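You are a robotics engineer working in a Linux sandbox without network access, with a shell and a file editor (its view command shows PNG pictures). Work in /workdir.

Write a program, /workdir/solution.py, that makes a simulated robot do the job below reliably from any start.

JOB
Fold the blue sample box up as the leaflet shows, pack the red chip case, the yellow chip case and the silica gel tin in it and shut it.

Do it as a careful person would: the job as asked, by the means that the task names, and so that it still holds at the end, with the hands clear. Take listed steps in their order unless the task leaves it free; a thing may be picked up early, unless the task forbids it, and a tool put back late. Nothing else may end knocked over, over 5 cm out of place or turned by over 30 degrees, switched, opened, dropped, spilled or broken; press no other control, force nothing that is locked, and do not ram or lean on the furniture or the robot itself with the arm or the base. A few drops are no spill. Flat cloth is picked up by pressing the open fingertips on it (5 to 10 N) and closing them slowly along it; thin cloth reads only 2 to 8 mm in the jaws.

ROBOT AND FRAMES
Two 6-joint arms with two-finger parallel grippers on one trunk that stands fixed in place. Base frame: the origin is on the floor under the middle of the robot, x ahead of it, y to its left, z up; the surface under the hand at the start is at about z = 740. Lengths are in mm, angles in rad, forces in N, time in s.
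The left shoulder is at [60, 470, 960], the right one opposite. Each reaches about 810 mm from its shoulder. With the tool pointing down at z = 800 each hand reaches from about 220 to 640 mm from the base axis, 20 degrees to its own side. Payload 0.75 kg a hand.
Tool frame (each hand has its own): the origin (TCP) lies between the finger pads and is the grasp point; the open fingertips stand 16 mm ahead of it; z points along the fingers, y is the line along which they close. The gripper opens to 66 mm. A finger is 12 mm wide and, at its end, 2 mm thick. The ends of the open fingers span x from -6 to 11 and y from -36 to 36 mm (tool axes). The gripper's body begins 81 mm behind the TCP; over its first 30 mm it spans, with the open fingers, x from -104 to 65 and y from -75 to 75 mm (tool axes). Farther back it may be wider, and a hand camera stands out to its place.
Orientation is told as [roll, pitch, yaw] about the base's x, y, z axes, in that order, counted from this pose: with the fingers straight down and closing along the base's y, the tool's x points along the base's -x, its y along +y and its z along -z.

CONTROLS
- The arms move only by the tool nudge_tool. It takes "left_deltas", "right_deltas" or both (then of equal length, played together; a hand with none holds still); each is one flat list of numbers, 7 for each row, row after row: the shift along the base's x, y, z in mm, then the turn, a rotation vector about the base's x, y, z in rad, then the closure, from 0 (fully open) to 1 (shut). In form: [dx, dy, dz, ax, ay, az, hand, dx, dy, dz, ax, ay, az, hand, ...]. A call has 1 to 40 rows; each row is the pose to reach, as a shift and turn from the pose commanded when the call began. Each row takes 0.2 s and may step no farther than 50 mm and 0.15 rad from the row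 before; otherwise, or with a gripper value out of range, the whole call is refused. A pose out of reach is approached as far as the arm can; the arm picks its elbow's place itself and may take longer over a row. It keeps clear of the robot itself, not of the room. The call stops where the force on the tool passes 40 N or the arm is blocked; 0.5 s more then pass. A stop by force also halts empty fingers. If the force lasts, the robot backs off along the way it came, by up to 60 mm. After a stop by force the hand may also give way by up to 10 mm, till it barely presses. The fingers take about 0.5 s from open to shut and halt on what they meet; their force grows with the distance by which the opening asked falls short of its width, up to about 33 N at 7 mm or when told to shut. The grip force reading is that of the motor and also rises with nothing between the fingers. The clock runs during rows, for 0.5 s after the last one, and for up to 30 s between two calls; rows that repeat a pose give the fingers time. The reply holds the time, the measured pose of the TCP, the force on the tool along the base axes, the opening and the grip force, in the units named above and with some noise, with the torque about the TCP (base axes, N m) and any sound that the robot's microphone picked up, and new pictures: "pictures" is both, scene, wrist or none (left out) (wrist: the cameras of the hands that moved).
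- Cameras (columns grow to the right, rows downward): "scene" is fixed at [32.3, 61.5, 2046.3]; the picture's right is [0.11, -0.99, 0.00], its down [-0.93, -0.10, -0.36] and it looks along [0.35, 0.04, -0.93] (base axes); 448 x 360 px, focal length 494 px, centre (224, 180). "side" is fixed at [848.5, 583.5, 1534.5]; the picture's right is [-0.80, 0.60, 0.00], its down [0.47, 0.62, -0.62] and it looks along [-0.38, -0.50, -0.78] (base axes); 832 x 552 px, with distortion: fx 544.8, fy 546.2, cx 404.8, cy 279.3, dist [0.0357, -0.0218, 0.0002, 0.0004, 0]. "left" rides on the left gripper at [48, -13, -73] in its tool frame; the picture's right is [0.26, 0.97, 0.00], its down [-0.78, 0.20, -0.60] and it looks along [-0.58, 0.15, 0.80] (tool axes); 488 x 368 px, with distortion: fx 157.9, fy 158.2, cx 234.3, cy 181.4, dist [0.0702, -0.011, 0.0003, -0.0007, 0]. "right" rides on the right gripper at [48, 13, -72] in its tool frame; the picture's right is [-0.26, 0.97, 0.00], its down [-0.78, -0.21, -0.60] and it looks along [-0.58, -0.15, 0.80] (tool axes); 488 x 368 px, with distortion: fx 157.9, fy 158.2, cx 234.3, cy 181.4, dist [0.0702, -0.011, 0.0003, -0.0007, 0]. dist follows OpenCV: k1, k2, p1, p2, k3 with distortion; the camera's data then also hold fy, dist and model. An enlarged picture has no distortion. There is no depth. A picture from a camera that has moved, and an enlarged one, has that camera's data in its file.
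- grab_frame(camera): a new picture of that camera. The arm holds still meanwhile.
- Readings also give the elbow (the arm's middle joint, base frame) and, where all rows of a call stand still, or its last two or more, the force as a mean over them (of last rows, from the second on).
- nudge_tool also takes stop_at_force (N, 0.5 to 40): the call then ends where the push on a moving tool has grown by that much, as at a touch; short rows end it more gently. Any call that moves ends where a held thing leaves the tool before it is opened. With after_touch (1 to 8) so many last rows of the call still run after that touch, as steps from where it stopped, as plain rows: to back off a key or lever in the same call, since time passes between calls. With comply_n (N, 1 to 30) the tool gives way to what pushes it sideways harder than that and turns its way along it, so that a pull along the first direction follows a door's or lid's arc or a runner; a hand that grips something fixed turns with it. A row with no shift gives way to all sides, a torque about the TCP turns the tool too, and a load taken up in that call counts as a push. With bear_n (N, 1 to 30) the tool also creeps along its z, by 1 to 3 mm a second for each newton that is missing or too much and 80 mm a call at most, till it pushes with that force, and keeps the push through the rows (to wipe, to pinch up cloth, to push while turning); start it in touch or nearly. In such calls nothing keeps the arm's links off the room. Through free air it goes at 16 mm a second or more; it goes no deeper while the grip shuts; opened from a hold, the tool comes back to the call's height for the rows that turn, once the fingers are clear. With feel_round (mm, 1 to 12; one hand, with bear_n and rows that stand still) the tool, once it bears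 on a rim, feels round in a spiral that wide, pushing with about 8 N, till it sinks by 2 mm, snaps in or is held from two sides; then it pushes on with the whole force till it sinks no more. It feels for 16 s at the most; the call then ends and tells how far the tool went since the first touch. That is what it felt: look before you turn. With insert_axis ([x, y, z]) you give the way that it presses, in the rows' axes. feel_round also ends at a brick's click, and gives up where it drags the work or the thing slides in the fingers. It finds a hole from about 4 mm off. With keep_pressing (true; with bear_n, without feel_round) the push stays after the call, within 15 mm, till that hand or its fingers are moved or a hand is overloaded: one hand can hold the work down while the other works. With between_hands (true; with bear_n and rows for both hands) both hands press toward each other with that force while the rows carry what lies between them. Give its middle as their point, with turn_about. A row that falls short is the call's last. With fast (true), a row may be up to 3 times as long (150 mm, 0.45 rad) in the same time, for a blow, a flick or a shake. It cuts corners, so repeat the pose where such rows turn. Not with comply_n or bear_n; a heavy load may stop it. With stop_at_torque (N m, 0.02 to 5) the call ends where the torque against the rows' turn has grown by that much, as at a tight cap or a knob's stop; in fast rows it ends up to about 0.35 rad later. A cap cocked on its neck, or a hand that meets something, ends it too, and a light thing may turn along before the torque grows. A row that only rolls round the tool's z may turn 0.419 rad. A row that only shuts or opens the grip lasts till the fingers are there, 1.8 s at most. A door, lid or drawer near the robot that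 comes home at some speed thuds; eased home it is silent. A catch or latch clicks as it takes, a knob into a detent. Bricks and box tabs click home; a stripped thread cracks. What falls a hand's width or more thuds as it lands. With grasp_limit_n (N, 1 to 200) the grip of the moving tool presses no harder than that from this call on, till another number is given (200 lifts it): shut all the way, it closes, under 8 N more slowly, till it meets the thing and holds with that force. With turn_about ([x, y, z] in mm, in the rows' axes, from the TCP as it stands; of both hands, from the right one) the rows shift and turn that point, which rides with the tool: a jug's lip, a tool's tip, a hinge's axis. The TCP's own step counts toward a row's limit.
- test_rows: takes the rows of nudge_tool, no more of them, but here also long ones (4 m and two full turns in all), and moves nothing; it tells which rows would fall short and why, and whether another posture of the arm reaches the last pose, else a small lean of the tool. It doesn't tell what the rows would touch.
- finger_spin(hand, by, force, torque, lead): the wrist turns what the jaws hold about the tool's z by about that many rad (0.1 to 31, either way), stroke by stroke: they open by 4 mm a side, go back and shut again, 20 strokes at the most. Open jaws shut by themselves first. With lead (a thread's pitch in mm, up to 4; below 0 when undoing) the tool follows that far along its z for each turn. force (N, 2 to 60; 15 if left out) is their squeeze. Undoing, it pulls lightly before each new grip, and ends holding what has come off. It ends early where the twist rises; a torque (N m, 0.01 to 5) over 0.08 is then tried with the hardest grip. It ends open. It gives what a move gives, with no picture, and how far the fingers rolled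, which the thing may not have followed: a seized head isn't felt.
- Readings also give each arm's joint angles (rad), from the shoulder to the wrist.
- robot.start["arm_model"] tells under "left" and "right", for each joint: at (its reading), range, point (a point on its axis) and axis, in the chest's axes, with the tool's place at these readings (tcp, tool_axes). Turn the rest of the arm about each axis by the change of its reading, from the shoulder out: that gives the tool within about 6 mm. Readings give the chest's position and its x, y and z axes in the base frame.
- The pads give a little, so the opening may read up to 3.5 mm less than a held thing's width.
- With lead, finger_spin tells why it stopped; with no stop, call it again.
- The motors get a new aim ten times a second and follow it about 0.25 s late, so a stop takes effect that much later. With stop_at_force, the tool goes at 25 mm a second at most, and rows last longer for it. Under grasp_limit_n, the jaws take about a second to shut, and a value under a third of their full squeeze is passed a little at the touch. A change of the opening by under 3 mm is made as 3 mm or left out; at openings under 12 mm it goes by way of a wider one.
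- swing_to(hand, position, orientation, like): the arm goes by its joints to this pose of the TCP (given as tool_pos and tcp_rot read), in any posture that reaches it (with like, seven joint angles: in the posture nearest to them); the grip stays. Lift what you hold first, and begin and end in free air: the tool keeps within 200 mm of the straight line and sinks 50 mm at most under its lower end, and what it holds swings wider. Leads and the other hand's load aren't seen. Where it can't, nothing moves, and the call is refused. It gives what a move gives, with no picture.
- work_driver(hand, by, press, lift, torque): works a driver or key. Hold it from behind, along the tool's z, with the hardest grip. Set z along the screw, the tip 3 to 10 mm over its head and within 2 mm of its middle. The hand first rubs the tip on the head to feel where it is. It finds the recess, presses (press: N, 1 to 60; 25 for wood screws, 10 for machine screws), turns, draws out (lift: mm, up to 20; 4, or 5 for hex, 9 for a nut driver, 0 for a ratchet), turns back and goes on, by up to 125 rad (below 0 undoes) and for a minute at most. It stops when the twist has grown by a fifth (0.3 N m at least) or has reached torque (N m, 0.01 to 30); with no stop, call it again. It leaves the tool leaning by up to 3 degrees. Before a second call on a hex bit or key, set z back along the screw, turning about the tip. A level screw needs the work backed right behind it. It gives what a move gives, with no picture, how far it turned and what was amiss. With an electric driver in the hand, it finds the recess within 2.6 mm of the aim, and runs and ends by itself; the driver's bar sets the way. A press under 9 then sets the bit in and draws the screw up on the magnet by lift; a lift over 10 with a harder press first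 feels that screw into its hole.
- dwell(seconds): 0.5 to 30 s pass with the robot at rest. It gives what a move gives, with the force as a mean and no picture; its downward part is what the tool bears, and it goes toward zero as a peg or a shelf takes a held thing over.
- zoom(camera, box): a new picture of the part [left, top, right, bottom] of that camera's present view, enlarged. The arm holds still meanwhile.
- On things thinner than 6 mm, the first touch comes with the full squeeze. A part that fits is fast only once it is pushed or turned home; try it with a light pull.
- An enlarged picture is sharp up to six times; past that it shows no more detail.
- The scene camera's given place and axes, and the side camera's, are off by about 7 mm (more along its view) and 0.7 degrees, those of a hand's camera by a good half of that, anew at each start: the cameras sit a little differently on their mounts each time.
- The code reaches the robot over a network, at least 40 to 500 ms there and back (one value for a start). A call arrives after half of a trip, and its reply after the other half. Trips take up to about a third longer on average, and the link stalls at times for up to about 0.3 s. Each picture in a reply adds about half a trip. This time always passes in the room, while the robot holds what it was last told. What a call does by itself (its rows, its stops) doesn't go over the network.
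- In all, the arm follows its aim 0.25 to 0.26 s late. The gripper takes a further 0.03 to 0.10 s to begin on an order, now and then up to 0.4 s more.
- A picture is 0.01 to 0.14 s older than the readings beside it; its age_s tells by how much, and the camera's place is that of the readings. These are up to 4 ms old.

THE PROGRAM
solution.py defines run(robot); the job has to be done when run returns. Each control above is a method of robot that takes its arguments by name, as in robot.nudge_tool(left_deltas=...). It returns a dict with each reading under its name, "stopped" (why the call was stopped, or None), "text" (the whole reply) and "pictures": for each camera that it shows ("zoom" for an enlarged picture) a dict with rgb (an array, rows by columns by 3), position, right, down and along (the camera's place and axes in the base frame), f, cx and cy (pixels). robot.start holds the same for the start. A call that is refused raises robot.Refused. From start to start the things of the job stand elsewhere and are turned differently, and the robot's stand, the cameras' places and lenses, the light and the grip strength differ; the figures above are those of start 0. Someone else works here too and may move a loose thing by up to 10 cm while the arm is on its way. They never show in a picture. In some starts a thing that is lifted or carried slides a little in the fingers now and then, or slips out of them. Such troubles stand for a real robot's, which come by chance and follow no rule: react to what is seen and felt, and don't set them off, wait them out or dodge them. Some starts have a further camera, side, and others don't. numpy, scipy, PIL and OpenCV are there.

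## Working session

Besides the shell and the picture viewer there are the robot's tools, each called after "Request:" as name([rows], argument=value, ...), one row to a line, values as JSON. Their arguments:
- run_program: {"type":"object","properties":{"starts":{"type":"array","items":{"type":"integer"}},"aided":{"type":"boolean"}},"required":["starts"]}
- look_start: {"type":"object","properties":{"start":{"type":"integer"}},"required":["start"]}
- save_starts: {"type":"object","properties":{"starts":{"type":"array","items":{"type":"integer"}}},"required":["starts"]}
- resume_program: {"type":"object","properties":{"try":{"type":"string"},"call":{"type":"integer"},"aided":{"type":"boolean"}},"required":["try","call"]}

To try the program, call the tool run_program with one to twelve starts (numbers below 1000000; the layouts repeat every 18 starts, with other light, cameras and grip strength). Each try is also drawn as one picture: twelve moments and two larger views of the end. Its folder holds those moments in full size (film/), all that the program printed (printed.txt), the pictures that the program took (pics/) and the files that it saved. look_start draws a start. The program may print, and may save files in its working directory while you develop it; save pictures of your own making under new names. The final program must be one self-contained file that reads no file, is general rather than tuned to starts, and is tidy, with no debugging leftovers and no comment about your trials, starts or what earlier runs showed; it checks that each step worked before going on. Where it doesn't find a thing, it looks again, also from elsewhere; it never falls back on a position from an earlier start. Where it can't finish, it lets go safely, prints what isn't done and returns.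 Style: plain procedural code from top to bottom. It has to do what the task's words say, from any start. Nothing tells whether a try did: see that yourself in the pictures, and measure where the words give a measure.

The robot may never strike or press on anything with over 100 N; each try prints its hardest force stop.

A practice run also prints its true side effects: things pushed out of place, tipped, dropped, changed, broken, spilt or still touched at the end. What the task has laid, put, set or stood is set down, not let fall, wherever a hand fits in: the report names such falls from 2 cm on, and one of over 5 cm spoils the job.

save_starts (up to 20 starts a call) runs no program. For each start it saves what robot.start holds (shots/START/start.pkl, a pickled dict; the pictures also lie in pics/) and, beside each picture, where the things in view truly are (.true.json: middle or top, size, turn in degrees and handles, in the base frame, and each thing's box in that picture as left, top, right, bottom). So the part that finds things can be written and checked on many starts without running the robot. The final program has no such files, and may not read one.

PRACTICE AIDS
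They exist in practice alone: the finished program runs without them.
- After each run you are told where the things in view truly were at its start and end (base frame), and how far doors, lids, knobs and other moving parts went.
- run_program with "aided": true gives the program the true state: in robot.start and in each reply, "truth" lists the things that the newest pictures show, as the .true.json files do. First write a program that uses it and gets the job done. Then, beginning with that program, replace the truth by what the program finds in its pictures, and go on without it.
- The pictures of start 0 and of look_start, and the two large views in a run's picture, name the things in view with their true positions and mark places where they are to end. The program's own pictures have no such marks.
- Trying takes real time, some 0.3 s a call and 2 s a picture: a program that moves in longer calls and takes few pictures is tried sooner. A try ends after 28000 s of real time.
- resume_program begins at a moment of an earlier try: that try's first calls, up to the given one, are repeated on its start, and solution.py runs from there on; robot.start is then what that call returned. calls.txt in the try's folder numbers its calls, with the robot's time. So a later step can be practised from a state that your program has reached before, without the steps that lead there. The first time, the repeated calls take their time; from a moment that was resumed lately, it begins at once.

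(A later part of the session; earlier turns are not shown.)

```bash
cd /workdir; ls runs/002_start0 runs/002_start0/*/; cat runs/002_start0/calls.txt; cut -c1-400 runs/002_start0/printed.txt | head -40; python3 -c "
import cv2,glob
for f in sorted(glob.glob('runs/002_start0/pics/*.png')): print(f,cv2.imread(f).shape)"
```

```text
runs/002_start0:
calls.txt
film
film.png
pics
printed.txt
solution.py

runs/002_start0/film/:
00_0s.png
01_0s.png
02_0s.png
03_2s.png
04_2s.png
05_2s.png
06_2s.png
07_2s.png
08_2s.png
09_4s.png
10_4s.png
11_4s.png

runs/002_start0/pics/:
000_left.json
000_left.png
000_right.json
000_right.png
000_scene.json
000_scene.png
000_side.json
000_side.png
001_left.json
001_left.png
001_right.json
001_right.png
001_scene.json
001_scene.png
002_zoom.json
002_zoom.png
003_zoom.json
003_zoom.png
004_zoom.json
004_zoom.png
005_zoom.json
005_zoom.png
006_zoom.json
006_zoom.png
007_zoom.json
007_zoom.png
008_zoom.json
008_zoom.png
1 1.8 s nudge_tool
2 2.2 s zoom
3 2.4 s zoom
4 2.6 s zoom
5 2.9 s zoom
6 3.1 s zoom
7 3.3 s zoom
8 3.6 s zoom
/workdir/runs/002_start0 3.13.15 (main, Aug  5 2026, 12:25:43) [GCC 15.3.0] ['Refused', 'start']
time: 1.8
left_tool_pos: [309.8, 404.6, 1065.8]
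left_tcp_rot: [0.002, 0.009, -0.002]
left_ft_force: [2.6, -0.4, 1.5]
left_ft_torque: [-0.09, -0.1, 0.02]
left_finger_gap: 65.9
left_grip_force: 0.1
left_joint angles: [0.257, -0.326, 0.0, 1.89, 0.0, 1.588, 0.253]
left_elbow: [20.8, 480.2, 1262.9]
right_tool_pos: [272.1, -385.2, 1057.5]
right_tcp_rot: [-0.002, 0.005, 0.005]
right_ft_force: [3.9, 0.1, 1.0]
right_ft_torque: [0.03, -0.09, -0.03]
right_finger_gap: 65.9
right_grip_force: 0.1
right_joint angles: [0.38, -0.428, 0.0, 2.0, 0.0, 1.576, 0.375]
right_elbow: [-5.1, -496.0, 1258.0]
left joints allow a turn about the tool's z of: [3.316, -2.793]
right joints allow a turn about the tool's z of: [2.618, -3.316]
chest position: [-0.1, 0.0, 959.8]
chest axes: [[1.0, 0.0, 0.0], [0.0, 1.0, 0.0], [0.0, 0.0, 1.0]]
dict_keys(['stopped', 'text', 'time', 'left_tool_pos', 'left_tcp_rot', 'left_ft_force', 'left_ft_torque', 'left_finger_gap', 'left_grip_force', 'left_joint angles', 'left_elbow', 'right_tool_pos', 'right_tcp_rot', 'right_ft_force', 'right_ft_torque', 'right_finger_gap', 'right_grip_force', 'right_joint angles', 'right_elbow', "left joints allow a turn about the tool's z of", "right joints allow a 
{'position': array([ 262.4,  390.6, 1138.6]), 'right': array([-0.2531,  0.9674,  0.0047]), 'down': array([0.7818, 0.2017, 0.59  ]), 'along': array([ 0.5699,  0.153 , -0.8074]), 'f': 157.9, 'cx': 234.3, 'cy': 181.4, 'fy': 158.2, 'dist': array([ 0.0702, -0.011 ,  0.0003, -0.0007,  0.    ]), 'model': 'radial', 'age_s': 0.063, 'rgb': (368, 488, 3)}
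5.27 times; it has an f, cx and cy of its own
{'position': array([  32.3,   61.5, 2046.3]), 'right': array([ 0.1107, -0.9939,  0.    ]), 'down': array([-0.9285, -0.1034, -0.3568]), 'along': array([ 0.3546,  0.0395, -0.9342]), 'f': 2606.5, 'cx': 337.3, 'cy': 948.7, 'age_s': 0.083, 'rgb': (360, 448, 3)}
5.27 times; it has an f, cx and cy of its own
{'position': array([  32.3,   61.5, 2046.3]), 'right': array([ 0.1107, -0.9939,  0.    ]), 'down': array([-0.9285, -0.1034, -0.3568]), 'along': array([ 0.3546,  0.0395, -0.9342]), 'f': 2606.5, 'cx': -84.3, 'cy': 948.7, 'age_s': 0.09, 'rgb': (360, 448, 3)}
2.64 times; it has an f, cx and cy of its own
{'position': array([  32.3,   61.5, 2046.3]), 'right': array([ 0.1107, -0.9939,  0.    ]), 'down': array([-0.9285, -0.1034, -0.3568]), 'along': array([ 0.3546,  0.0395, -0.9342]), 'f': 1303.3, 'cx': 168.7, 'cy': 474.4, 'age_s': 0.076, 'rgb': (360, 448, 3)}
1.98 times; it has an f, cx and cy of its own
{'position': array([ 848.5,  583.5, 1534.5]), 'right': array([-0.7983,  0.6023,  0.    ]), 'down': array([ 0.471 ,  0.6243, -0.6233]), 'along': array([-0.3754, -0.4975, -0.782 ]), 'f': 1078.6, 'cx': 827.0, 'cy': 116.9, 'age_s': 0.094, 'rgb': (550, 832, 3)}
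4.60 times; it has an f, cx and cy of its own
{'position': array([ 848.5,  583.5, 1534.5]), 'right': array([-0.7983,  0.6023,  0.    ]), 'down': array([ 0.471 ,  0.6243, -0.6233]), 'along': array([-0.3754, -0.4975, -0.782 ]), 'f': 2507.4, 'cx': 552.9, 'cy': 501.0, 'age_s': 0.08, 'rgb': (550, 832, 3)}
3.46 times; it has an f, cx and cy of its own
{'position': array([ 848.5,  583.5, 1534.5]), 'right': array([-0.7983,  0.6023,  0.    ]), 'down': array([ 0.471 ,  0.6243, -0.6233]), 'along': array([-0.3754, -0.4975, -0.782 ]), 'f': 1883.1, 'cx': 191.3, 'cy': 66.3, 'age_s': 0.087, 'rgb': (550, 832, 3)}
2.04 times; it has an f, cx and cy of its own
{'position': array([  32.3,   61.5, 2046.3]), 'right': array([ 0.1107, -0.9939,  0.    ]), 'down': array([-0.9285, -0.1034, -0.3568]), 'along': array([ 0.3546,  0.0395, -0.9342]), 'f': 1007.1, 'cx': 211.8, 'cy': 118.9, 'age_s': 0.063, 'rgb': (360, 448, 3)}
[{'name': 'blue sample box', 'centre': [434.0, 20.0, 741.0], 'size': [163.0, 173.0, 3.0], 'yaw': -3.0, 'tilt': 0, 'foot_top_z': [740.0, 743.0]}, {'name': 'red chip case', 'centre': [616.0, -199.0, 749.0], 'size': [50.0, 50.0, 18.0], 'yaw': -67.0, 'tilt': 0, 'foot_top_z': [740.0, 757.0]}, {'name': 'blue sample box inside', 'top': [434.0, 22.0, 743.0], 'size': [136.0, 136.0], 'yaw': -3.0}, {'name': 
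runs/002_start0/pics/000_left.png (368, 488, 3)
runs/002_start0/pics/000_right.png (368, 488, 3)
runs/002_start0/pics/000_scene.png (360, 448, 3)
runs/002_start0/pics/000_side.png (552, 832, 3)
runs/002_start0/pics/001_left.png (368, 488, 3)
runs/002_start0/pics/001_right.png (368, 488, 3)
runs/002_start0/pics/001_scene.png (360, 448, 3)
runs/002_start0/pics/002_zoom.png (360, 448, 3)
runs/002_start0/pics/003_zoom.png (360, 448, 3)
runs/002_start0/pics/004_zoom.png (360, 448, 3)
runs/002_start0/pics/005_zoom.png (550, 832, 3)
runs/002_start0/pics/006_zoom.png (550, 832, 3)
runs/002_start0/pics/007_zoom.png (550, 832, 3)
runs/002_start0/pics/008_zoom.png (360, 448, 3)
```

```bash
cd /workdir; cat > solution.py <<'E'
import numpy as np, time, os, sys
def run(robot):
    L=[];R=[]
    for i in range(1,7):
        L+=[-10*i,35*i,5*i,0,0,0,0]
        R+=[-10*i,-45*i,5*i,0,0,0,0]
    r=robot.nudge_tool(left_deltas=L,right_deltas=R,pictures='both')
    for cam,box in [('scene',[162,0,237,60]),('scene',[207,0,282,60]),('scene',[250,0,325,60]),('scene',[162,38,237,98]),('scene',[207,38,282,98]),('scene',[250,38,325,98])]:
        r=robot.zoom(camera=cam,box=box)
E
```

```text
(no output)
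```

```bash
cd /workdir; python3 -c "
import cv2,numpy as np
p='runs/002_start0/pics/'
a=cv2.imread(p+'002_zoom.png');b=cv2.imread(p+'003_zoom.png');c=cv2.imread(p+'004_zoom.png');d=cv2.imread(p+'008_zoom.png')
g=np.vstack([np.hstack([a,b]),np.hstack([c,d])])
cv2.imwrite('view/a.png',cv2.resize(g,None,fx=1.8,fy=1.8,interpolation=cv2.INTER_CUBIC))
cv2.imwrite('view/b.png',np.hstack([cv2.imread(p+'006_zoom.png'),cv2.imread(p+'007_zoom.png')]))
"
```

```text
(no output)
```

View /workdir/view/a.png

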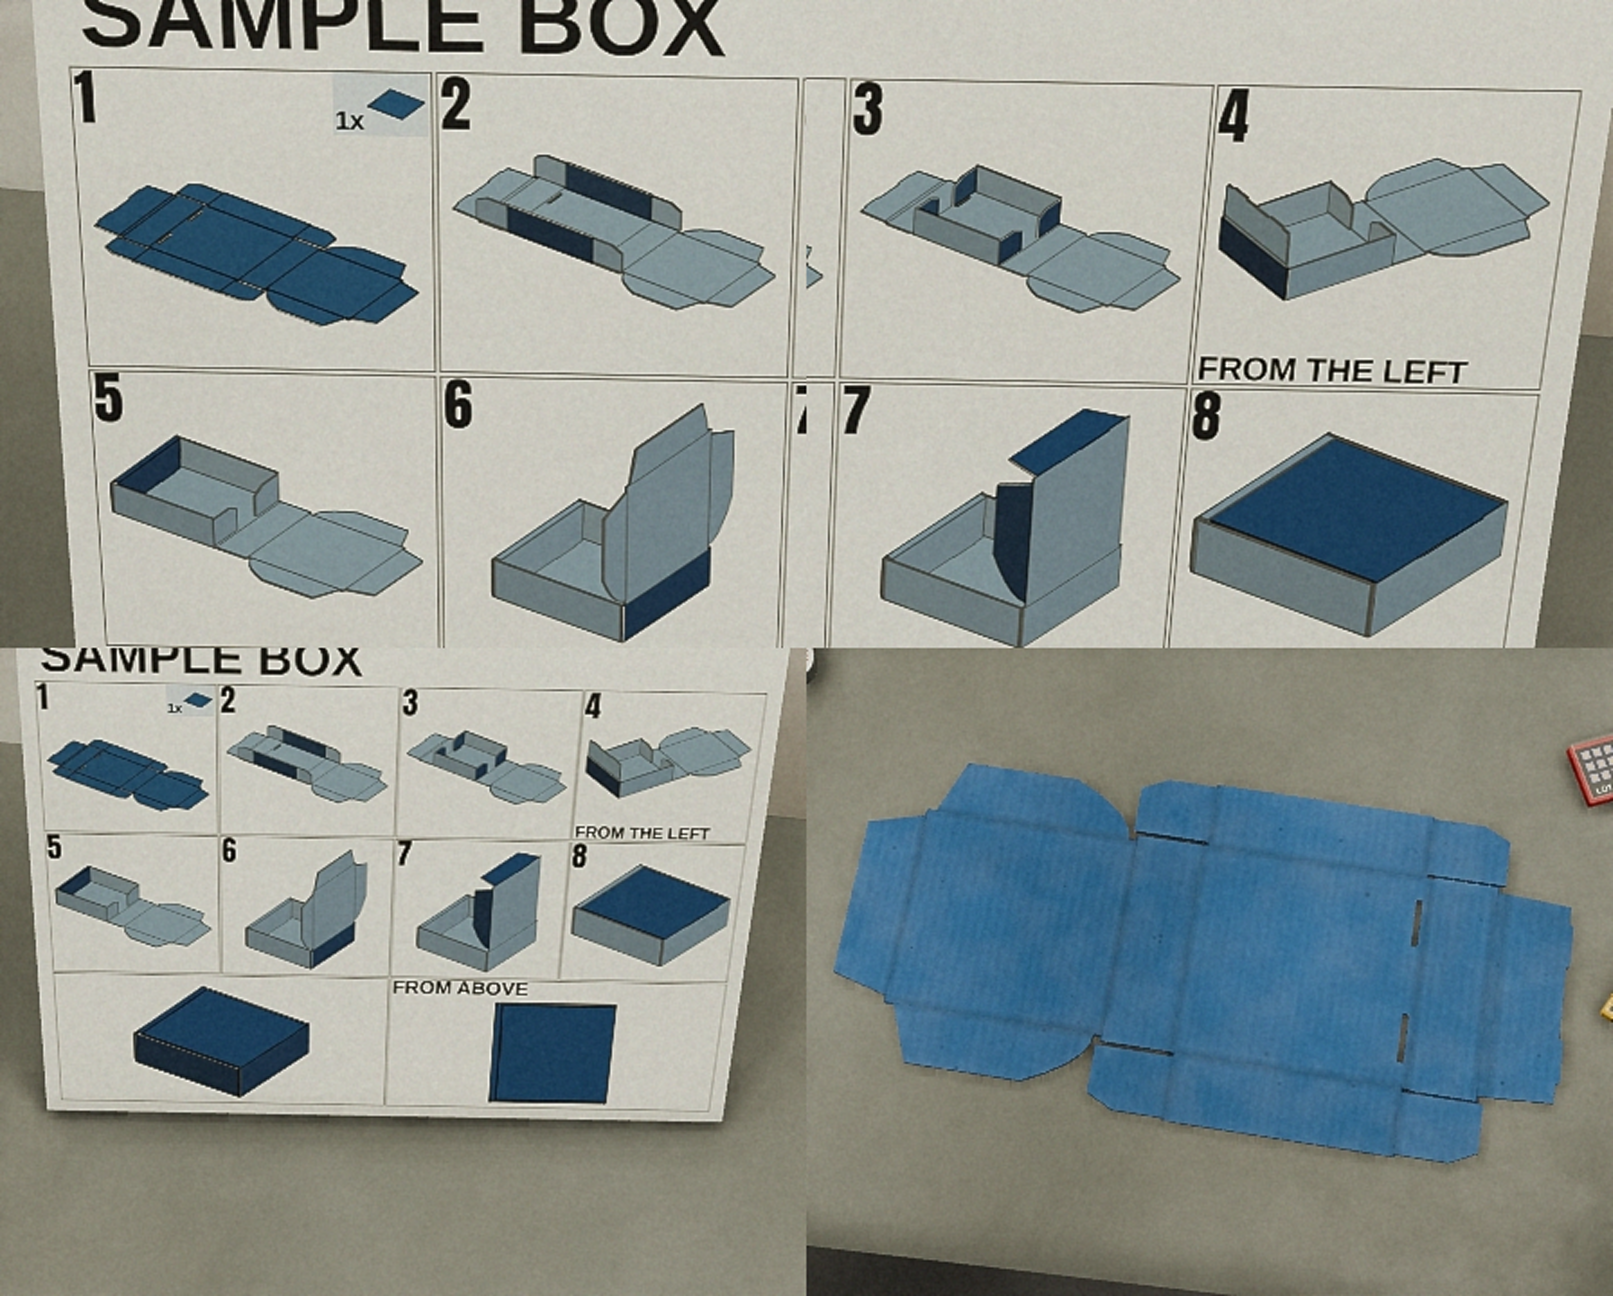

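View /workdir/view/b.png

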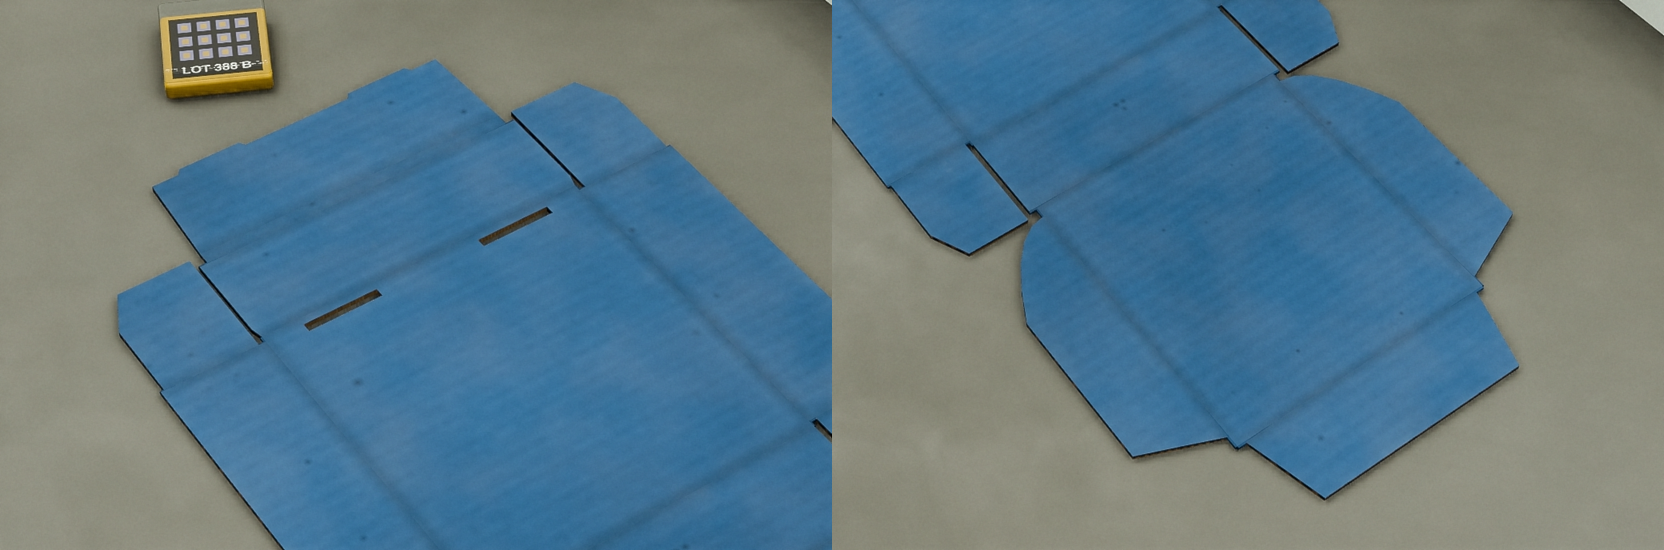

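```bash
cd /workdir; cat > tools/geom.py <<'E'
import json,glob,numpy as np
acc={}
for s in range(18):
    T={}
    for f in glob.glob(f'shots/{s}/pics/*.true.json'):
        for t in json.load(open(f))['things']: T[t['name']]=t
    c=np.array(T['blue sample box']['centre'][:2])
    y0=np.radians(T['blue sample box']['yaw'])
    # refine yaw from the long axis
    pts=[(np.array(T['blue sample box '+n]['centre'][:2])-c)*k for n,k in [('lid flap',1),('lid',1),('inner wall',-1),('wall top',-1)] if 'blue sample box '+n in T]
    d=np.sum(pts,0); y=np.arctan2(-d[0],d[1])
    R=np.array([[np.cos(y),np.sin(y)],[-np.sin(y),np.cos(y)]])
    for n,t in T.items():
        if 'moves' in t:
            for k in ['centre','pivot']:
                acc.setdefault((n[16:],k),[]).append(R@(np.array(t[k][:2])-c))
            if 'handles' in t: acc.setdefault((n[16:],'handle'),[]).append(R@(np.array(t['handles'][0][:2])-c))
        if 'inside' in n: acc.setdefault(('inside','top'),[]).append(R@(np.array(t['top'][:2])-c))
for k in sorted(acc): print(k,len(acc[k]),np.round(np.mean(acc[k],0),1),np.round(np.std(acc[k],0),1))
E
python3 tools/geom.py
mkdir -p dev; cat > dev/base.py <<'E'
import numpy as np, cv2, json, pickle
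from scipy.spatial.transform import Rotation as Rot
R0=np.diag([-1.,1,-1])
def rotm(v): return Rot.from_rotvec(v).as_matrix()
def rvec(R): return Rot.from_matrix(R).as_rotvec()
def unit(v): v=np.array(v,float); return v/np.linalg.norm(v)
def pose_of(r,h): return np.array(r[h+'_tool_pos'],float), Rot.from_euler('xyz',r[h+'_tcp_rot']).as_matrix()@R0
def frame(z,y):
    z=unit(z); y=unit(np.array(y,float)-np.dot(y,z)*z); return np.column_stack([np.cross(y,z),y,z])
def project(c,P):
    P=np.atleast_2d(P)-c['position']
    x=P@c['right']/(P@c['along']); y=P@c['down']/(P@c['along'])
    if 'dist' in c:
        k1,k2,p1,p2,k3=c['dist']; r2=x*x+y*y; g=1+k1*r2+k2*r2*r2+k3*r2**3
        x,y=x*g+2*p1*x*y+p2*(r2+2*x*x), y*g+p1*(r2+2*y*y)+2*p2*x*y
    return np.column_stack([c['cx']+c['f']*x,c['cy']+c.get('fy',c['f'])*y])
class Bot:
    def __init__(s,robot):
        s.robot=robot; s.r=robot.start; s.cmd={h:pose_of(s.r,h) for h in('left','right')}; s.g={'left':0,'right':0}
    def go(s,step=30,rstep=0.12,extra=0,pictures=None,kw={},**t):
        n=1
        for h,(p,R,g) in t.items():
            p0,R0_=s.cmd[h]
            n=max(n,int(np.ceil(np.linalg.norm(p-p0)/step)),int(np.ceil(np.linalg.norm(rvec(R@R0_.T))/rstep)))
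        a=dict(kw)
        for h,(p,R,g) in t.items():
            p0,R0_=s.cmd[h]; rows=[]
            for i in list(range(1,n+1))+[n]*extra: rows+=list((p-p0)*i/n)+list(rvec(R@R0_.T)*i/n)+[g]
            a[h+'_deltas']=[float(x) for x in rows]; s.cmd[h]=(np.array(p,float),R); s.g[h]=g
        if pictures: a['pictures']=pictures
        s.r=s.robot.nudge_tool(**a)
        if s.r['stopped']: print('STOP',s.r['stopped'])
        return s.r
    def zoom_at(s,cam,P,half):
        c=s.robot.start['pictures'][cam]; u,v=project(c,P)[0]; H,W=c['rgb'].shape[:2]
        k=half*c['f']/((P-c['position'])@c['along'])
        return s.robot.zoom(camera=cam,box=[float(max(0,u-k*W/H)),float(max(0,v-k)),float(min(W,u+k*W/H)),float(min(H,v+k))])
E
cat > solution.py <<'E'
import sys; sys.path.insert(0,'/workdir/dev')
from base import *
def run(robot):
    b=Bot(robot)
    c=robot.start['pictures']['side']
    b.go(right=(np.array([270,-400,1050.]),R0,0))
    P=np.array([480,250,1000.]); v=unit(P-c['position'])
    z=unit(np.cross(v,[0,0,1])); 
    if z[0]<0: z=-z
    for g in (0,1):
      for y in (np.cross(z,v),):
        R=frame(z,y)
        if R[2,0]>0: R=frame(z,-y)
        r=b.go(left=(P,R,g),extra=3); print(r['text'])
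        p,Rm=pose_of(r,'left')
        b.zoom_at('side',p-Rm[:,2]*60,110)
        b.zoom_at('side',p-Rm[:,2]*20,60)
        robot.grab_frame(camera='left')
    R=frame(z,v)
    if np.linalg.norm(rvec(R@b.cmd['left'][1].T))>2: R=frame(z,-v)
    r=b.go(left=(P,R,1),extra=3); print(r['text'])
    p,Rm=pose_of(r,'left')
    b.zoom_at('side',p-Rm[:,2]*60,130)
    b.zoom_at('side',p-Rm[:,2]*20,60)
E
```

```text
('back wall', 'centre') 18 [-1.000e-01  1.121e+02] [0.4 0.4]
('back wall', 'pivot') 18 [-0.  86.6] [0.4 0.4]
('front wall', 'centre') 16 [-1.000e-01 -1.124e+02] [0.3 0.4]
('front wall', 'pivot') 16 [ -0.  -86.6] [0.5 0.5]
('inner wall', 'centre') 15 [   0.  -169.6] [0.3 0.4]
('inner wall', 'handle') 15 [ 1.000e-01 -1.867e+02] [0.4 0.5]
('inner wall', 'pivot') 15 [   0.  -144.4] [0.4 0.5]
('inside', 'top') 18 [0.1 1.6] [0.4 0.5]
('left back ear', 'centre') 12 [-107.   111.7] [0.4 0.4]
('left back ear', 'handle') 12 [-96.9 133.6] [0.4 0.4]
('left back ear', 'pivot') 12 [-107.8   83.1] [0.3 0.4]
('left front ear', 'centre') 14 [-107.1 -112.5] [0.5 0.4]
('left front ear', 'handle') 14 [ -96.7 -135.2] [0.4 0.4]
('left front ear', 'pivot') 14 [-107.7  -83.3] [0.3 0.5]
('left lid wing', 'centre') 14 [-96.9 222.4] [0.4 0.5]
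('left lid wing', 'handle') 14 [-112.1  234.3] [0.6 0.5]
('left lid wing', 'pivot') 14 [-77.  219.3] [0.5 0.4]
('left side', 'centre') 16 [-1.071e+02 -1.000e-01] [0.4 0.4]
('left side', 'pivot') 16 [-81.5  -0.1] [0.5 0.5]
('lid', 'centre') 17 [ -0.  219.2] [0.4 0.3]
('lid', 'pivot') 17 [  0.  137.5] [0.3 0.5]
('lid flap', 'centre') 12 [  0.  321.6] [0.2 0.5]
('lid flap', 'handle') 12 [-1.000e-01  3.356e+02] [0.5 0.4]
('lid flap', 'pivot') 12 [  0.  300.4] [0.4 0.4]
('right back ear', 'centre') 16 [107.  111.7] [0.3 0.4]
('right back ear', 'handle') 16 [102.6 133.7] [0.4 0.5]
('right back ear', 'pivot') 16 [107.7  83.2] [0.5 0.4]
('right front ear', 'centre') 9 [ 107.  -112.4] [0.4 0.5]
('right front ear', 'handle') 9 [ 102.6 -135.2] [0.4 0.3]
('right front ear', 'pivot') 9 [107.9 -83.1] [0.5 0.4]
('right lid wing', 'centre') 13 [ 96.9 222.4] [0.5 0.5]
('right lid wing', 'handle') 13 [112.1 234.2] [0.3 0.4]
('right lid wing', 'pivot') 13 [ 77.1 219.2] [0.4 0.4]
('right side', 'centre') 10 [ 1.072e+02 -1.000e-01] [0.4 0.3]
('right side', 'pivot') 10 [81.5 -0.2] [0.3 0.3]
('wall top', 'centre') 16 [  -0.  -141.3] [0.3 0.3]
('wall top', 'pivot') 16 [   0.  -137.6] [0.4 0.5]
```

Request:
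run_program(starts=[0])

```text
start 0: the program ran to its end; ended at 15 s after 12 calls; force stops 0; side effects: none; picture: runs/003_start0/film.png
truly, at the start (base frame, mm): blue sample box middle [434.0, 20.0, 741.0], turned -3.0 degrees; red chip case middle [616.0, -199.0, 749.0], turned -67.0 degrees; blue sample box inside top [434.0, 22.0, 743.0], turned -3.0 degrees; yellow chip case middle [430.0, -234.0, 749.0], turned 151.0 degrees; silica gel tin middle [633.0, 447.0, 748.0], turned -105.0 degrees; blue sample box left front ear middle [322.0, -87.0, 741.0], turned to -0.0 degrees (shut 90.0, open 0.0); blue sample box left lid wing middle [347.0, 247.0, 741.0], turned to 0.0 degrees (shut 90.0, open 0.0); blue sample box wall top middle [428.0, -121.0, 741.0], turned to -0.0 degrees (shut 90.0, open 0.0); blue sample box inner wall middle [426.0, -149.0, 741.0], turned to -0.0 degrees (shut 90.0, open 0.0); blue sample box front wall middle [429.0, -92.0, 741.0], turned to -0.0 degrees (shut 90.0, open 0.0); blue sample box left back ear middle [332.0, 137.0, 741.0], turned to 0.0 degrees (shut 90.0, open 0.0); blue sample box lid middle [443.0, 239.0, 741.0], turned to 0.0 degrees (shut 90.0, open 0.0); blue sample box back wall middle [439.0, 132.0, 741.0], turned to -0.0 degrees (shut 90.0, open 0.0); blue sample box left side middle [327.0, 25.0, 741.0], turned to -0.0 degrees (shut 90.0, open 0.0); blue sample box lid flap middle [448.0, 342.0, 741.0], turned to 0.0 degrees (shut 90.0, open 0.0); blue sample box right lid wing middle [540.0, 238.0, 741.0], turned to 0.0 degrees (shut 90.0, open 0.0)
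truly, at the end (base frame, mm): blue sample box middle [434.0, 20.0, 741.0], turned -3.0 degrees; red chip case middle [616.0, -199.0, 749.0], turned -67.0 degrees; blue sample box inside top [434.0, 22.0, 743.0], turned -3.0 degrees; yellow chip case middle [430.0, -234.0, 749.0], turned 151.0 degrees; silica gel tin middle [633.0, 447.0, 748.0], turned -105.0 degrees; blue sample box lid middle [443.0, 239.0, 741.0], turned to 0.0 degrees (shut 90.0, open 0.0); blue sample box right lid wing middle [540.0, 238.0, 741.0], turned to 0.0 degrees (shut 90.0, open 0.0); blue sample box back wall middle [439.0, 132.0, 741.0], turned to -0.0 degrees (shut 90.0, open 0.0); blue sample box lid flap middle [448.0, 342.0, 741.0], turned to 0.0 degrees (shut 90.0, open 0.0); blue sample box right back ear middle [546.0, 127.0, 741.0], turned to 0.0 degrees (shut 90.0, open 0.0); blue sample box left lid wing middle [347.0, 247.0, 741.0], turned to 0.0 degrees (shut 90.0, open 0.0); blue sample box left back ear middle [332.0, 137.0, 741.0], turned to 0.0 degrees (shut 90.0, open 0.0); blue sample box right side middle [541.0, 16.0, 741.0], turned to -0.0 degrees (shut 90.0, open 0.0); blue sample box left side middle [327.0, 25.0, 741.0], turned to -0.0 degrees (shut 90.0, open 0.0); blue sample box front wall middle [429.0, -92.0, 741.0], turned to -0.0 degrees (shut 90.0, open 0.0); blue sample box right front ear middle [536.0, -97.0, 741.0], turned to -0.0 degrees (shut 90.0, open 0.0)
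truly, parts that move: blue sample box left front ear turns from 90 (shut) to 0 (open) degrees: -0 at the start, -0 to -0 on the way, -0 at the end; blue sample box left lid wing turns from 90 (shut) to 0 (open) degrees: 0 at the start, 0 to 0 on the way, 0 at the end; blue sample box wall top turns from 90 (shut) to 0 (open) degrees: -0 at the start, -0 to -0 on the way, -0 at the end; blue sample box inner wall turns from 90 (shut) to 0 (open) degrees: -0 at the start, -0 to -0 on the way, -0 at the end; blue sample box front wall turns from 90 (shut) to 0 (open) degrees: -0 at the start, -0 to -0 on the way, -0 at the end; blue sample box left back ear turns from 90 (shut) to 0 (open) degrees: 0 at the start, 0 to 0 on the way, 0 at the end; blue sample box lid turns from 90 (shut) to 0 (open) degrees: 0 at the start, 0 to 0 on the way, 0 at the end; blue sample box back wall turns from 90 (shut) to 0 (open) degrees: -0 at the start, -0 to -0 on the way, -0 at the end
time: 6.8
left_tool_pos: [479.8, 249.1, 1002.0]
left_tcp_rot: [-1.578, -0.815, 0.737]
left_ft_force: [-1.4, -0.3, 1.7]
left_mean force: [-0.59, 0.07, 1.36]
left_ft_torque: [0.07, 0.09, 0.06]
left_finger_gap: 65.9
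left_grip_force: 0.0
left_joint angles: [0.246, 0.197, 0.0, 2.307, 2.447, 1.059, -1.997]
left_elbow: [173.9, 441.0, 1242.1]
right_tool_pos: [268.2, -401.0, 1053.6]
right_tcp_rot: [0.011, -0.002, 0.002]
right_ft_force: [1.8, 1.1, 1.4]
right_mean force: [1.97, 0.71, 0.95]
right_ft_torque: [-0.03, -0.08, 0.0]
right_finger_gap: 65.9
right_grip_force: 0.1
right_joint angles: [0.311, -0.466, 0.0, 2.042, 0.01, 1.562, 0.309]
right_elbow: [-18.1, -494.9, 1255.1]
left joints allow a turn about the tool's z of: [1.047, -5.061]
chest position: [-0.1, 0.0, 959.8]
chest axes: [[1.0, 0.0, 0.0], [0.0, 1.0, 0.0], [0.0, 0.0, 1.0]]
time: 9.3
left_tool_pos: [481.1, 250.3, 1001.9]
left_tcp_rot: [-1.585, -0.811, 0.749]
left_ft_force: [1.0, 1.2, 1.5]
left_mean force: [-0.06, 0.36, 1.15]
left_ft_torque: [0.0, -0.04, -0.08]
left_finger_gap: 0.0
left_grip_force: 25.7
left_joint angles: [0.246, 0.201, 0.0, 2.309, 2.457, 1.063, -2.0]
left_elbow: [174.8, 440.9, 1242.1]
right_tool_pos: [267.9, -401.1, 1053.4]
right_tcp_rot: [0.011, -0.002, 0.0]
right_ft_force: [1.6, 0.4, -0.1]
right_mean force: [2.0, 0.68, 0.69]
right_ft_torque: [-0.02, -0.07, 0.01]
right_finger_gap: 65.9
right_grip_force: 0.1
right_joint angles: [0.311, -0.466, 0.0, 2.042, 0.01, 1.562, 0.309]
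right_elbow: [-18.1, -494.9, 1255.1]
left joints allow a turn about the tool's z of: [1.047, -5.061]
chest position: [-0.1, 0.0, 959.8]
chest axes: [[1.0, 0.0, 0.0], [0.0, 1.0, 0.0], [0.0, 0.0, 1.0]]
time: 14.1
left_tool_pos: [481.5, 249.9, 995.6]
left_tcp_rot: [-1.541, 0.757, 0.775]
left_ft_force: [3.3, -1.7, -2.8]
left_mean force: [2.79, -0.71, -2.06]
left_ft_torque: [0.03, -0.02, -0.02]
left_finger_gap: 0.0
left_grip_force: 24.9
left_joint angles: [0.257, 0.199, 0.0, 2.313, 2.471, 1.028, -0.44]
left_elbow: [174.0, 440.0, 1241.7]
right_tool_pos: [267.5, -401.2, 1053.3]
right_tcp_rot: [0.01, 0.0, 0.0]
right_ft_force: [1.5, -0.6, 0.7]
right_mean force: [1.51, 0.81, 0.21]
right_ft_torque: [0.0, -0.05, 0.0]
right_finger_gap: 65.9
right_grip_force: 0.2
right_joint angles: [0.311, -0.468, 0.0, 2.044, 0.01, 1.562, 0.309]
right_elbow: [-18.1, -494.9, 1255.1]
left joints allow a turn about the tool's z of: [2.618, -3.491]
chest position: [-0.1, 0.0, 959.8]
chest axes: [[1.0, 0.0, 0.0], [0.0, 1.0, 0.0], [0.0, 0.0, 1.0]]
```

```bash
cd /workdir; ls runs runs/003_start0/pics; cat > tools/tile.py <<'E'
import sys,cv2,numpy as np
# usage: tile.py out cols width files...
out,cols,w=sys.argv[1],int(sys.argv[2]),int(sys.argv[3]); ims=[]
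for f in sys.argv[4:]:
    im=cv2.imread(f); im=cv2.resize(im,(w,int(im.shape[0]*w/im.shape[1])),interpolation=cv2.INTER_AREA if w<im.shape[1] else cv2.INTER_CUBIC)
    cv2.putText(im,f.split('/')[-1][:-4],(4,16),0,0.5,(0,0,255),1); ims.append(im)
H=max(i.shape[0] for i in ims); ims=[cv2.copyMakeBorder(i,0,H-i.shape[0],0,0,0) for i in ims]
while len(ims)%cols: ims.append(ims[0]*0)
cv2.imwrite(out,np.vstack([np.hstack(ims[i:i+cols]) for i in range(0,len(ims),cols)]))
E
python3 tools/tile.py view/a.png 2 760 runs/003_start0/pics/*zoom.png
```

```text
runs:
002_start0
003_start0

runs/003_start0/pics:
000_left.json
000_left.png
000_right.json
000_right.png
000_scene.json
000_scene.png
000_side.json
000_side.png
004_zoom.json
004_zoom.png
005_zoom.json
005_zoom.png
006_left.json
006_left.png
008_zoom.json
008_zoom.png
009_zoom.json
009_zoom.png
010_left.json
010_left.png
013_zoom.json
013_zoom.png
014_zoom.json
014_zoom.png
```

View /workdir/view/a.png

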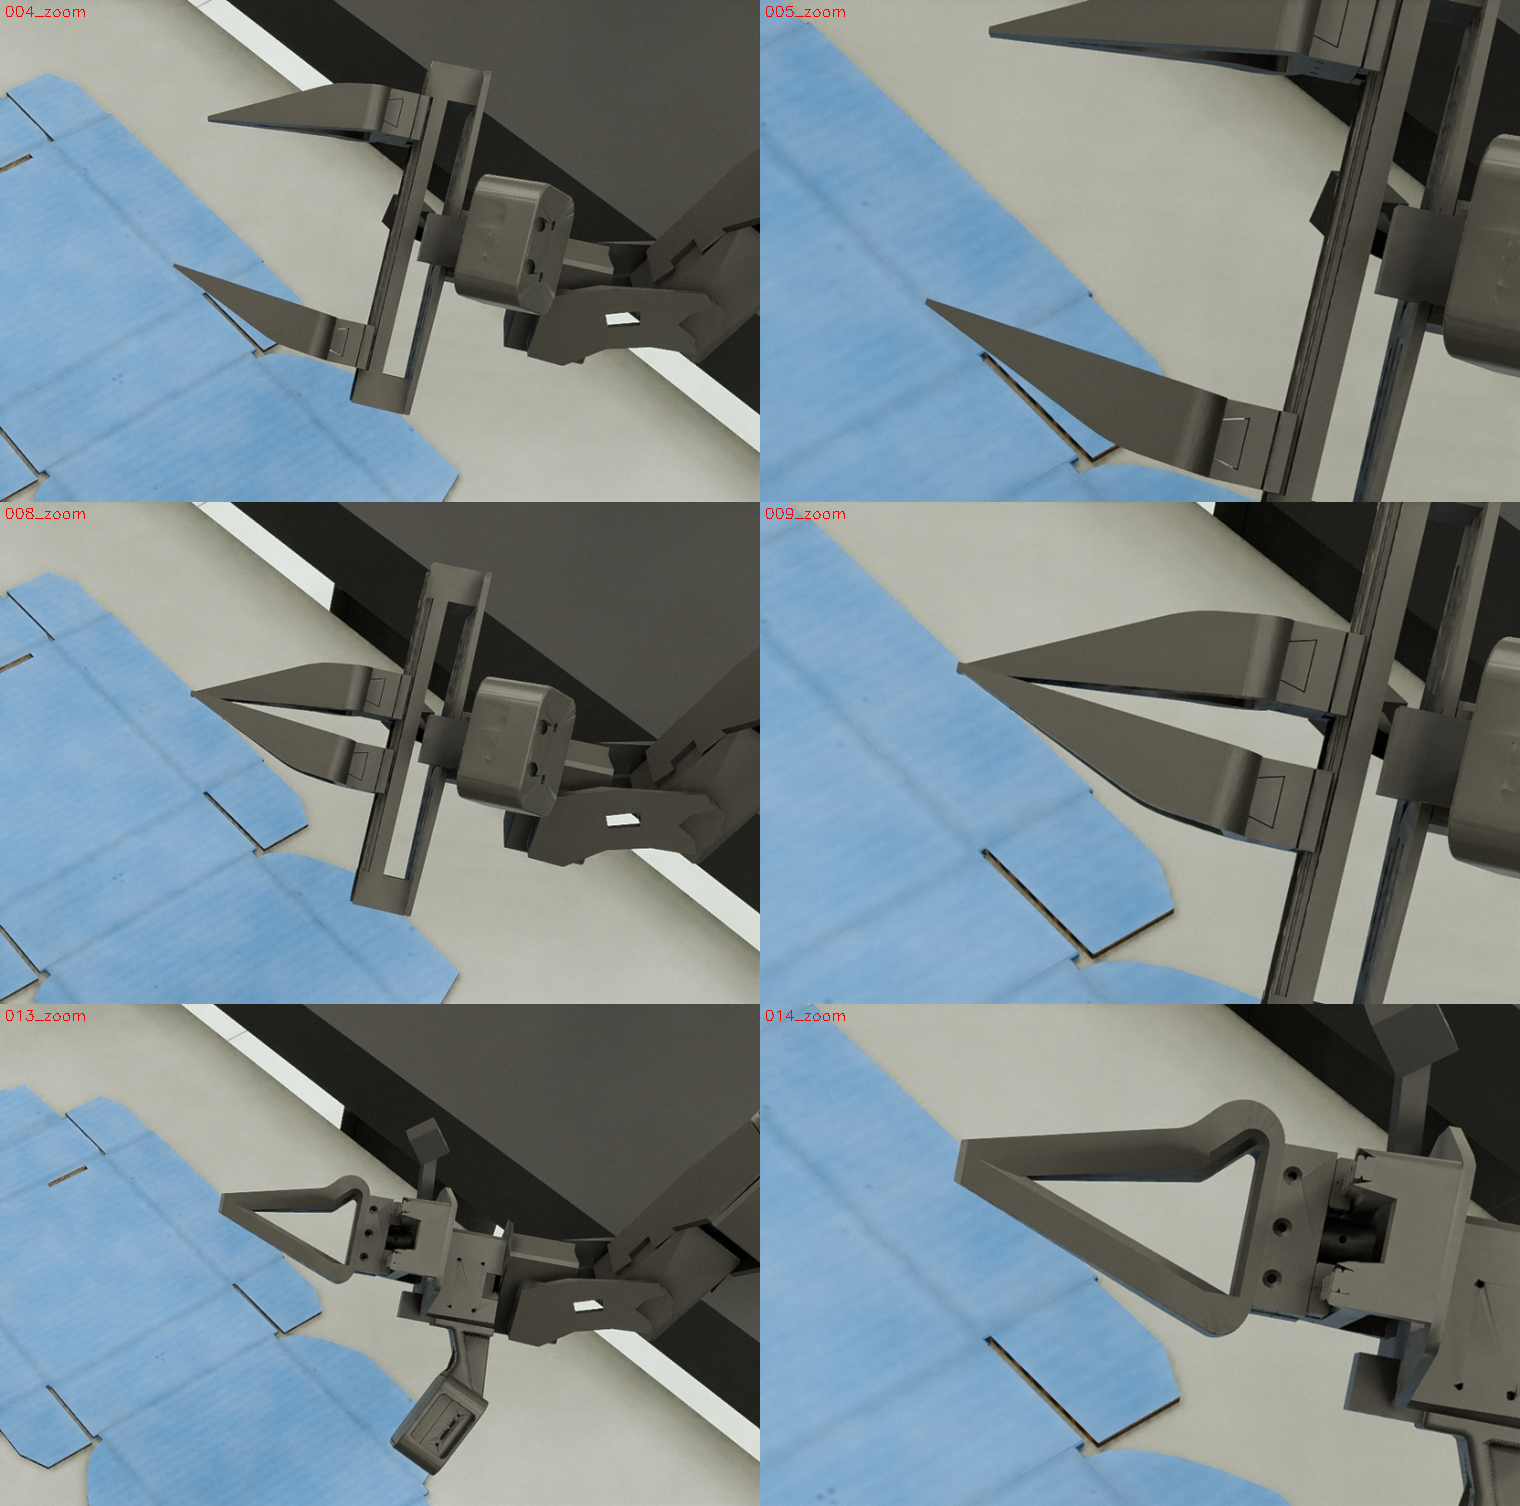

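```bash
cd /workdir
cat >> dev/base.py <<'E'

def fk(q,h):
    """q: 7 readings -> TCP pos, R (base frame)"""
    m=1 if h=='left' else -1
    Rz=lambda a:rotm([0,0,a]); Ry=lambda a:rotm([0,a,0]); Rx=lambda a:rotm([a,0,0])
    R=Rz(-m*q[0])@Ry(q[1]); p=np.array([60,470.*m,960])+R@[60,0,300]
    R=R@Ry(q[3]); p=p+R@[0,0,300]
    R=R@Rz(-m*q[4])@Ry(q[5]); p=p+R@[0,0,200]
    return p,R@Rz(-m*q[6])
def ik(p,R,h):
    m=1 if h=='left' else -1
    w=p-200*R[:,2]-np.array([60,470.*m,960]); a=np.arctan2(w[1],w[0]); r=np.hypot(w[0],w[1]); d=np.linalg.norm(w)
    L=np.hypot(60,300)
    if d>L+300-0.5: return None
    e=np.arccos((d*d-L*L-9e4)/(600*L)); b=np.arctan2(r,w[2])-np.arctan2(300*np.sin(e),L+300*np.cos(e))
    q1=b-np.arctan2(60,300); q3=e+np.arctan2(60,300)
    M=(rotm([0,0,a])@rotm([0,q1+q3,0])).T@R
    s=np.arctan2(M[1,2],M[0,2]); t=np.arccos(np.clip(M[2,2],-1,1)); u=np.arctan2(M[2,1],-M[2,0])
    return np.array([-m*a,q1,0,q3,-m*s,t,-m*u])
LO=np.array([-3.054,-1.815,-1,0.035,-3.054,-1.83,-3.054]); HI=np.array([3.054,1.2217,1,3.107,3.054,2.199,3.054])
def reach_ok(p,R,h,mar=0.1):
    q=ik(p,R,h); return q is not None and np.all(q>LO+mar) and np.all(q<HI-mar) and q[3]>0.45
E
python3 - <<'E'
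import sys; sys.path.insert(0,'/workdir/dev')
from base import *
for h,q,p,e in [('left',[0.246,0.197,0.0,2.307,2.447,1.059,-1.997],[479.8,249.1,1002.0],[-1.578,-0.815,0.737]),('right',[0.915, 0.319, 0.0, 1.271, 0.002, 1.571, 0.909],[332.6, -115.6, 1021.0],[-0.014, 0.01, 0.005])]:
    P,R=fk(q,h); print(P,p,Rot.from_matrix(R@R0).as_euler('xyz'),e,ik(P,R,h))
E
cat > solution.py <<'E'
import sys; sys.path.insert(0,'/workdir/dev')
from base import *
def run(robot):
    b=Bot(robot); log=[]
    T={t['name']:t for t in robot.start['truth']}
    c=np.array(T['blue sample box']['centre']); y=np.radians(T['blue sample box']['yaw']); B=rotm([0,0,y])
    park={'left':np.array([270,430,1050.]),'right':np.array([270,-430,1050.])}
    b.go(left=(park['left'],R0,0),right=(park['right'],R0,0))
    for u in (-70,70):
        for v in (-130,10,150,290):
            log.append(b.zoom_at('scene',c+B@[u,v,0],85))
    rng=np.random.default_rng(1)
    for h,m in (('left',1),('right',-1)):
        n=0
        while n<30:
            az=np.radians(-m*52+rng.uniform(-50,50)); tilt=np.radians(rng.uniform(0,55)); roll=np.radians(rng.uniform(-100,100))
            R=rotm([0,0,az])@rotm([0,-tilt,0])@R0@rotm([0,0,roll])
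            p=c+B@[rng.uniform(-120,120),rng.uniform(-150,250),rng.uniform(80,200)]
            if not reach_ok(p,R,h) or m*p[1]<-80: continue
            n+=1
            r=b.go(pictures='wrist',extra=2,step=45,rstep=0.14,**{h:(p,R,0)}); r['hand']=h; r['cmd']=(p,R); log.append(r)
        b.go(**{h:(b.cmd[h][0]+[0,0,80],b.cmd[h][1],0)})
        b.go(**{h:(park[h],R0,0)})
    pickle.dump(log,open('log.pkl','wb'))
E
```

```text
[ 481.00194478  249.2165776  1002.43892449] [479.8, 249.1, 1002.0] [-1.57842768 -0.81708468  0.73830851] [-1.578, -0.815, 0.737] [ 0.246  0.197  0.     2.307  2.447  1.059 -1.997]
[ 332.33350538 -115.38424181 1020.32513829] [332.6, -115.6, 1021.0] [-0.0140822   0.01350364  0.00588592] [-0.014, 0.01, 0.005] [0.915 0.319 0.    1.271 0.002 1.571 0.909]
```

Request:
run_program(starts=[0], aided=true)

```text
start 0: the program ran to its end; ended at 190 s after 73 calls; force stops 0; side effects: none; picture: runs/004_start0/film.png
truly, at the start (base frame, mm): blue sample box middle [434.0, 20.0, 741.0], turned -3.0 degrees; red chip case middle [616.0, -199.0, 749.0], turned -67.0 degrees; blue sample box inside top [434.0, 22.0, 743.0], turned -3.0 degrees; yellow chip case middle [430.0, -234.0, 749.0], turned 151.0 degrees; silica gel tin middle [633.0, 447.0, 748.0], turned -105.0 degrees; blue sample box left front ear middle [322.0, -87.0, 741.0], turned to -0.0 degrees (shut 90.0, open 0.0); blue sample box left lid wing middle [347.0, 247.0, 741.0], turned to 0.0 degrees (shut 90.0, open 0.0); blue sample box wall top middle [428.0, -121.0, 741.0], turned to -0.0 degrees (shut 90.0, open 0.0); blue sample box inner wall middle [426.0, -149.0, 741.0], turned to -0.0 degrees (shut 90.0, open 0.0); blue sample box front wall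 middle [429.0, -92.0, 741.0], turned to -0.0 degrees (shut 90.0, open 0.0); blue sample box left back ear middle [332.0, 137.0, 741.0], turned to 0.0 degrees (shut 90.0, open 0.0); blue sample box lid middle [443.0, 239.0, 741.0], turned to 0.0 degrees (shut 90.0, open 0.0); blue sample box back wall middle [439.0, 132.0, 741.0], turned to -0.0 degrees (shut 90.0, open 0.0); blue sample box left side middle [327.0, 25.0, 741.0], turned to -0.0 degrees (shut 90.0, open 0.0); blue sample box lid flap middle [448.0, 342.0, 741.0], turned to 0.0 degrees (shut 90.0, open 0.0); blue sample box right lid wing middle [540.0, 238.0, 741.0], turned to 0.0 degrees (shut 90.0, open 0.0)
truly, at the end (base frame, mm): blue sample box middle [434.0, 20.0, 741.0], turned -3.0 degrees; red chip case middle [616.0, -199.0, 749.0], turned -67.0 degrees; blue sample box inside top [434.0, 22.0, 743.0], turned -3.0 degrees; yellow chip case middle [430.0, -234.0, 749.0], turned 151.0 degrees; silica gel tin middle [633.0, 447.0, 748.0], turned -105.0 degrees; blue sample box lid flap middle [448.0, 342.0, 741.0], turned to 0.0 degrees (shut 90.0, open 0.0); blue sample box left lid wing middle [347.0, 247.0, 741.0], turned to 0.0 degrees (shut 90.0, open 0.0); blue sample box lid middle [443.0, 239.0, 741.0], turned to 0.0 degrees (shut 90.0, open 0.0); blue sample box left back ear middle [332.0, 137.0, 741.0], turned to 0.0 degrees (shut 90.0, open 0.0); blue sample box inner wall middle [426.0, -149.0, 741.0], turned to -0.0 degrees (shut 90.0, open 0.0)
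truly, parts that move: blue sample box left front ear turns from 90 (shut) to 0 (open) degrees: -0 at the start, -0 to -0 on the way, -0 at the end; blue sample box left lid wing turns from 90 (shut) to 0 (open) degrees: 0 at the start, 0 to 0 on the way, 0 at the end; blue sample box wall top turns from 90 (shut) to 0 (open) degrees: -0 at the start, -0 to -0 on the way, -0 at the end; blue sample box inner wall turns from 90 (shut) to 0 (open) degrees: -0 at the start, -0 to -0 on the way, -0 at the end; blue sample box front wall turns from 90 (shut) to 0 (open) degrees: -0 at the start, -0 to -0 on the way, -0 at the end; blue sample box left back ear turns from 90 (shut) to 0 (open) degrees: 0 at the start, 0 to 0 on the way, 0 at the end; blue sample box lid turns from 90 (shut) to 0 (open) degrees: 0 at the start, 0 to 0 on the way, 0 at the end; blue sample box back wall turns from 90 (shut) to 0 (open) degrees: -0 at the start, -0 to -0 on the way, -0 at the end
```

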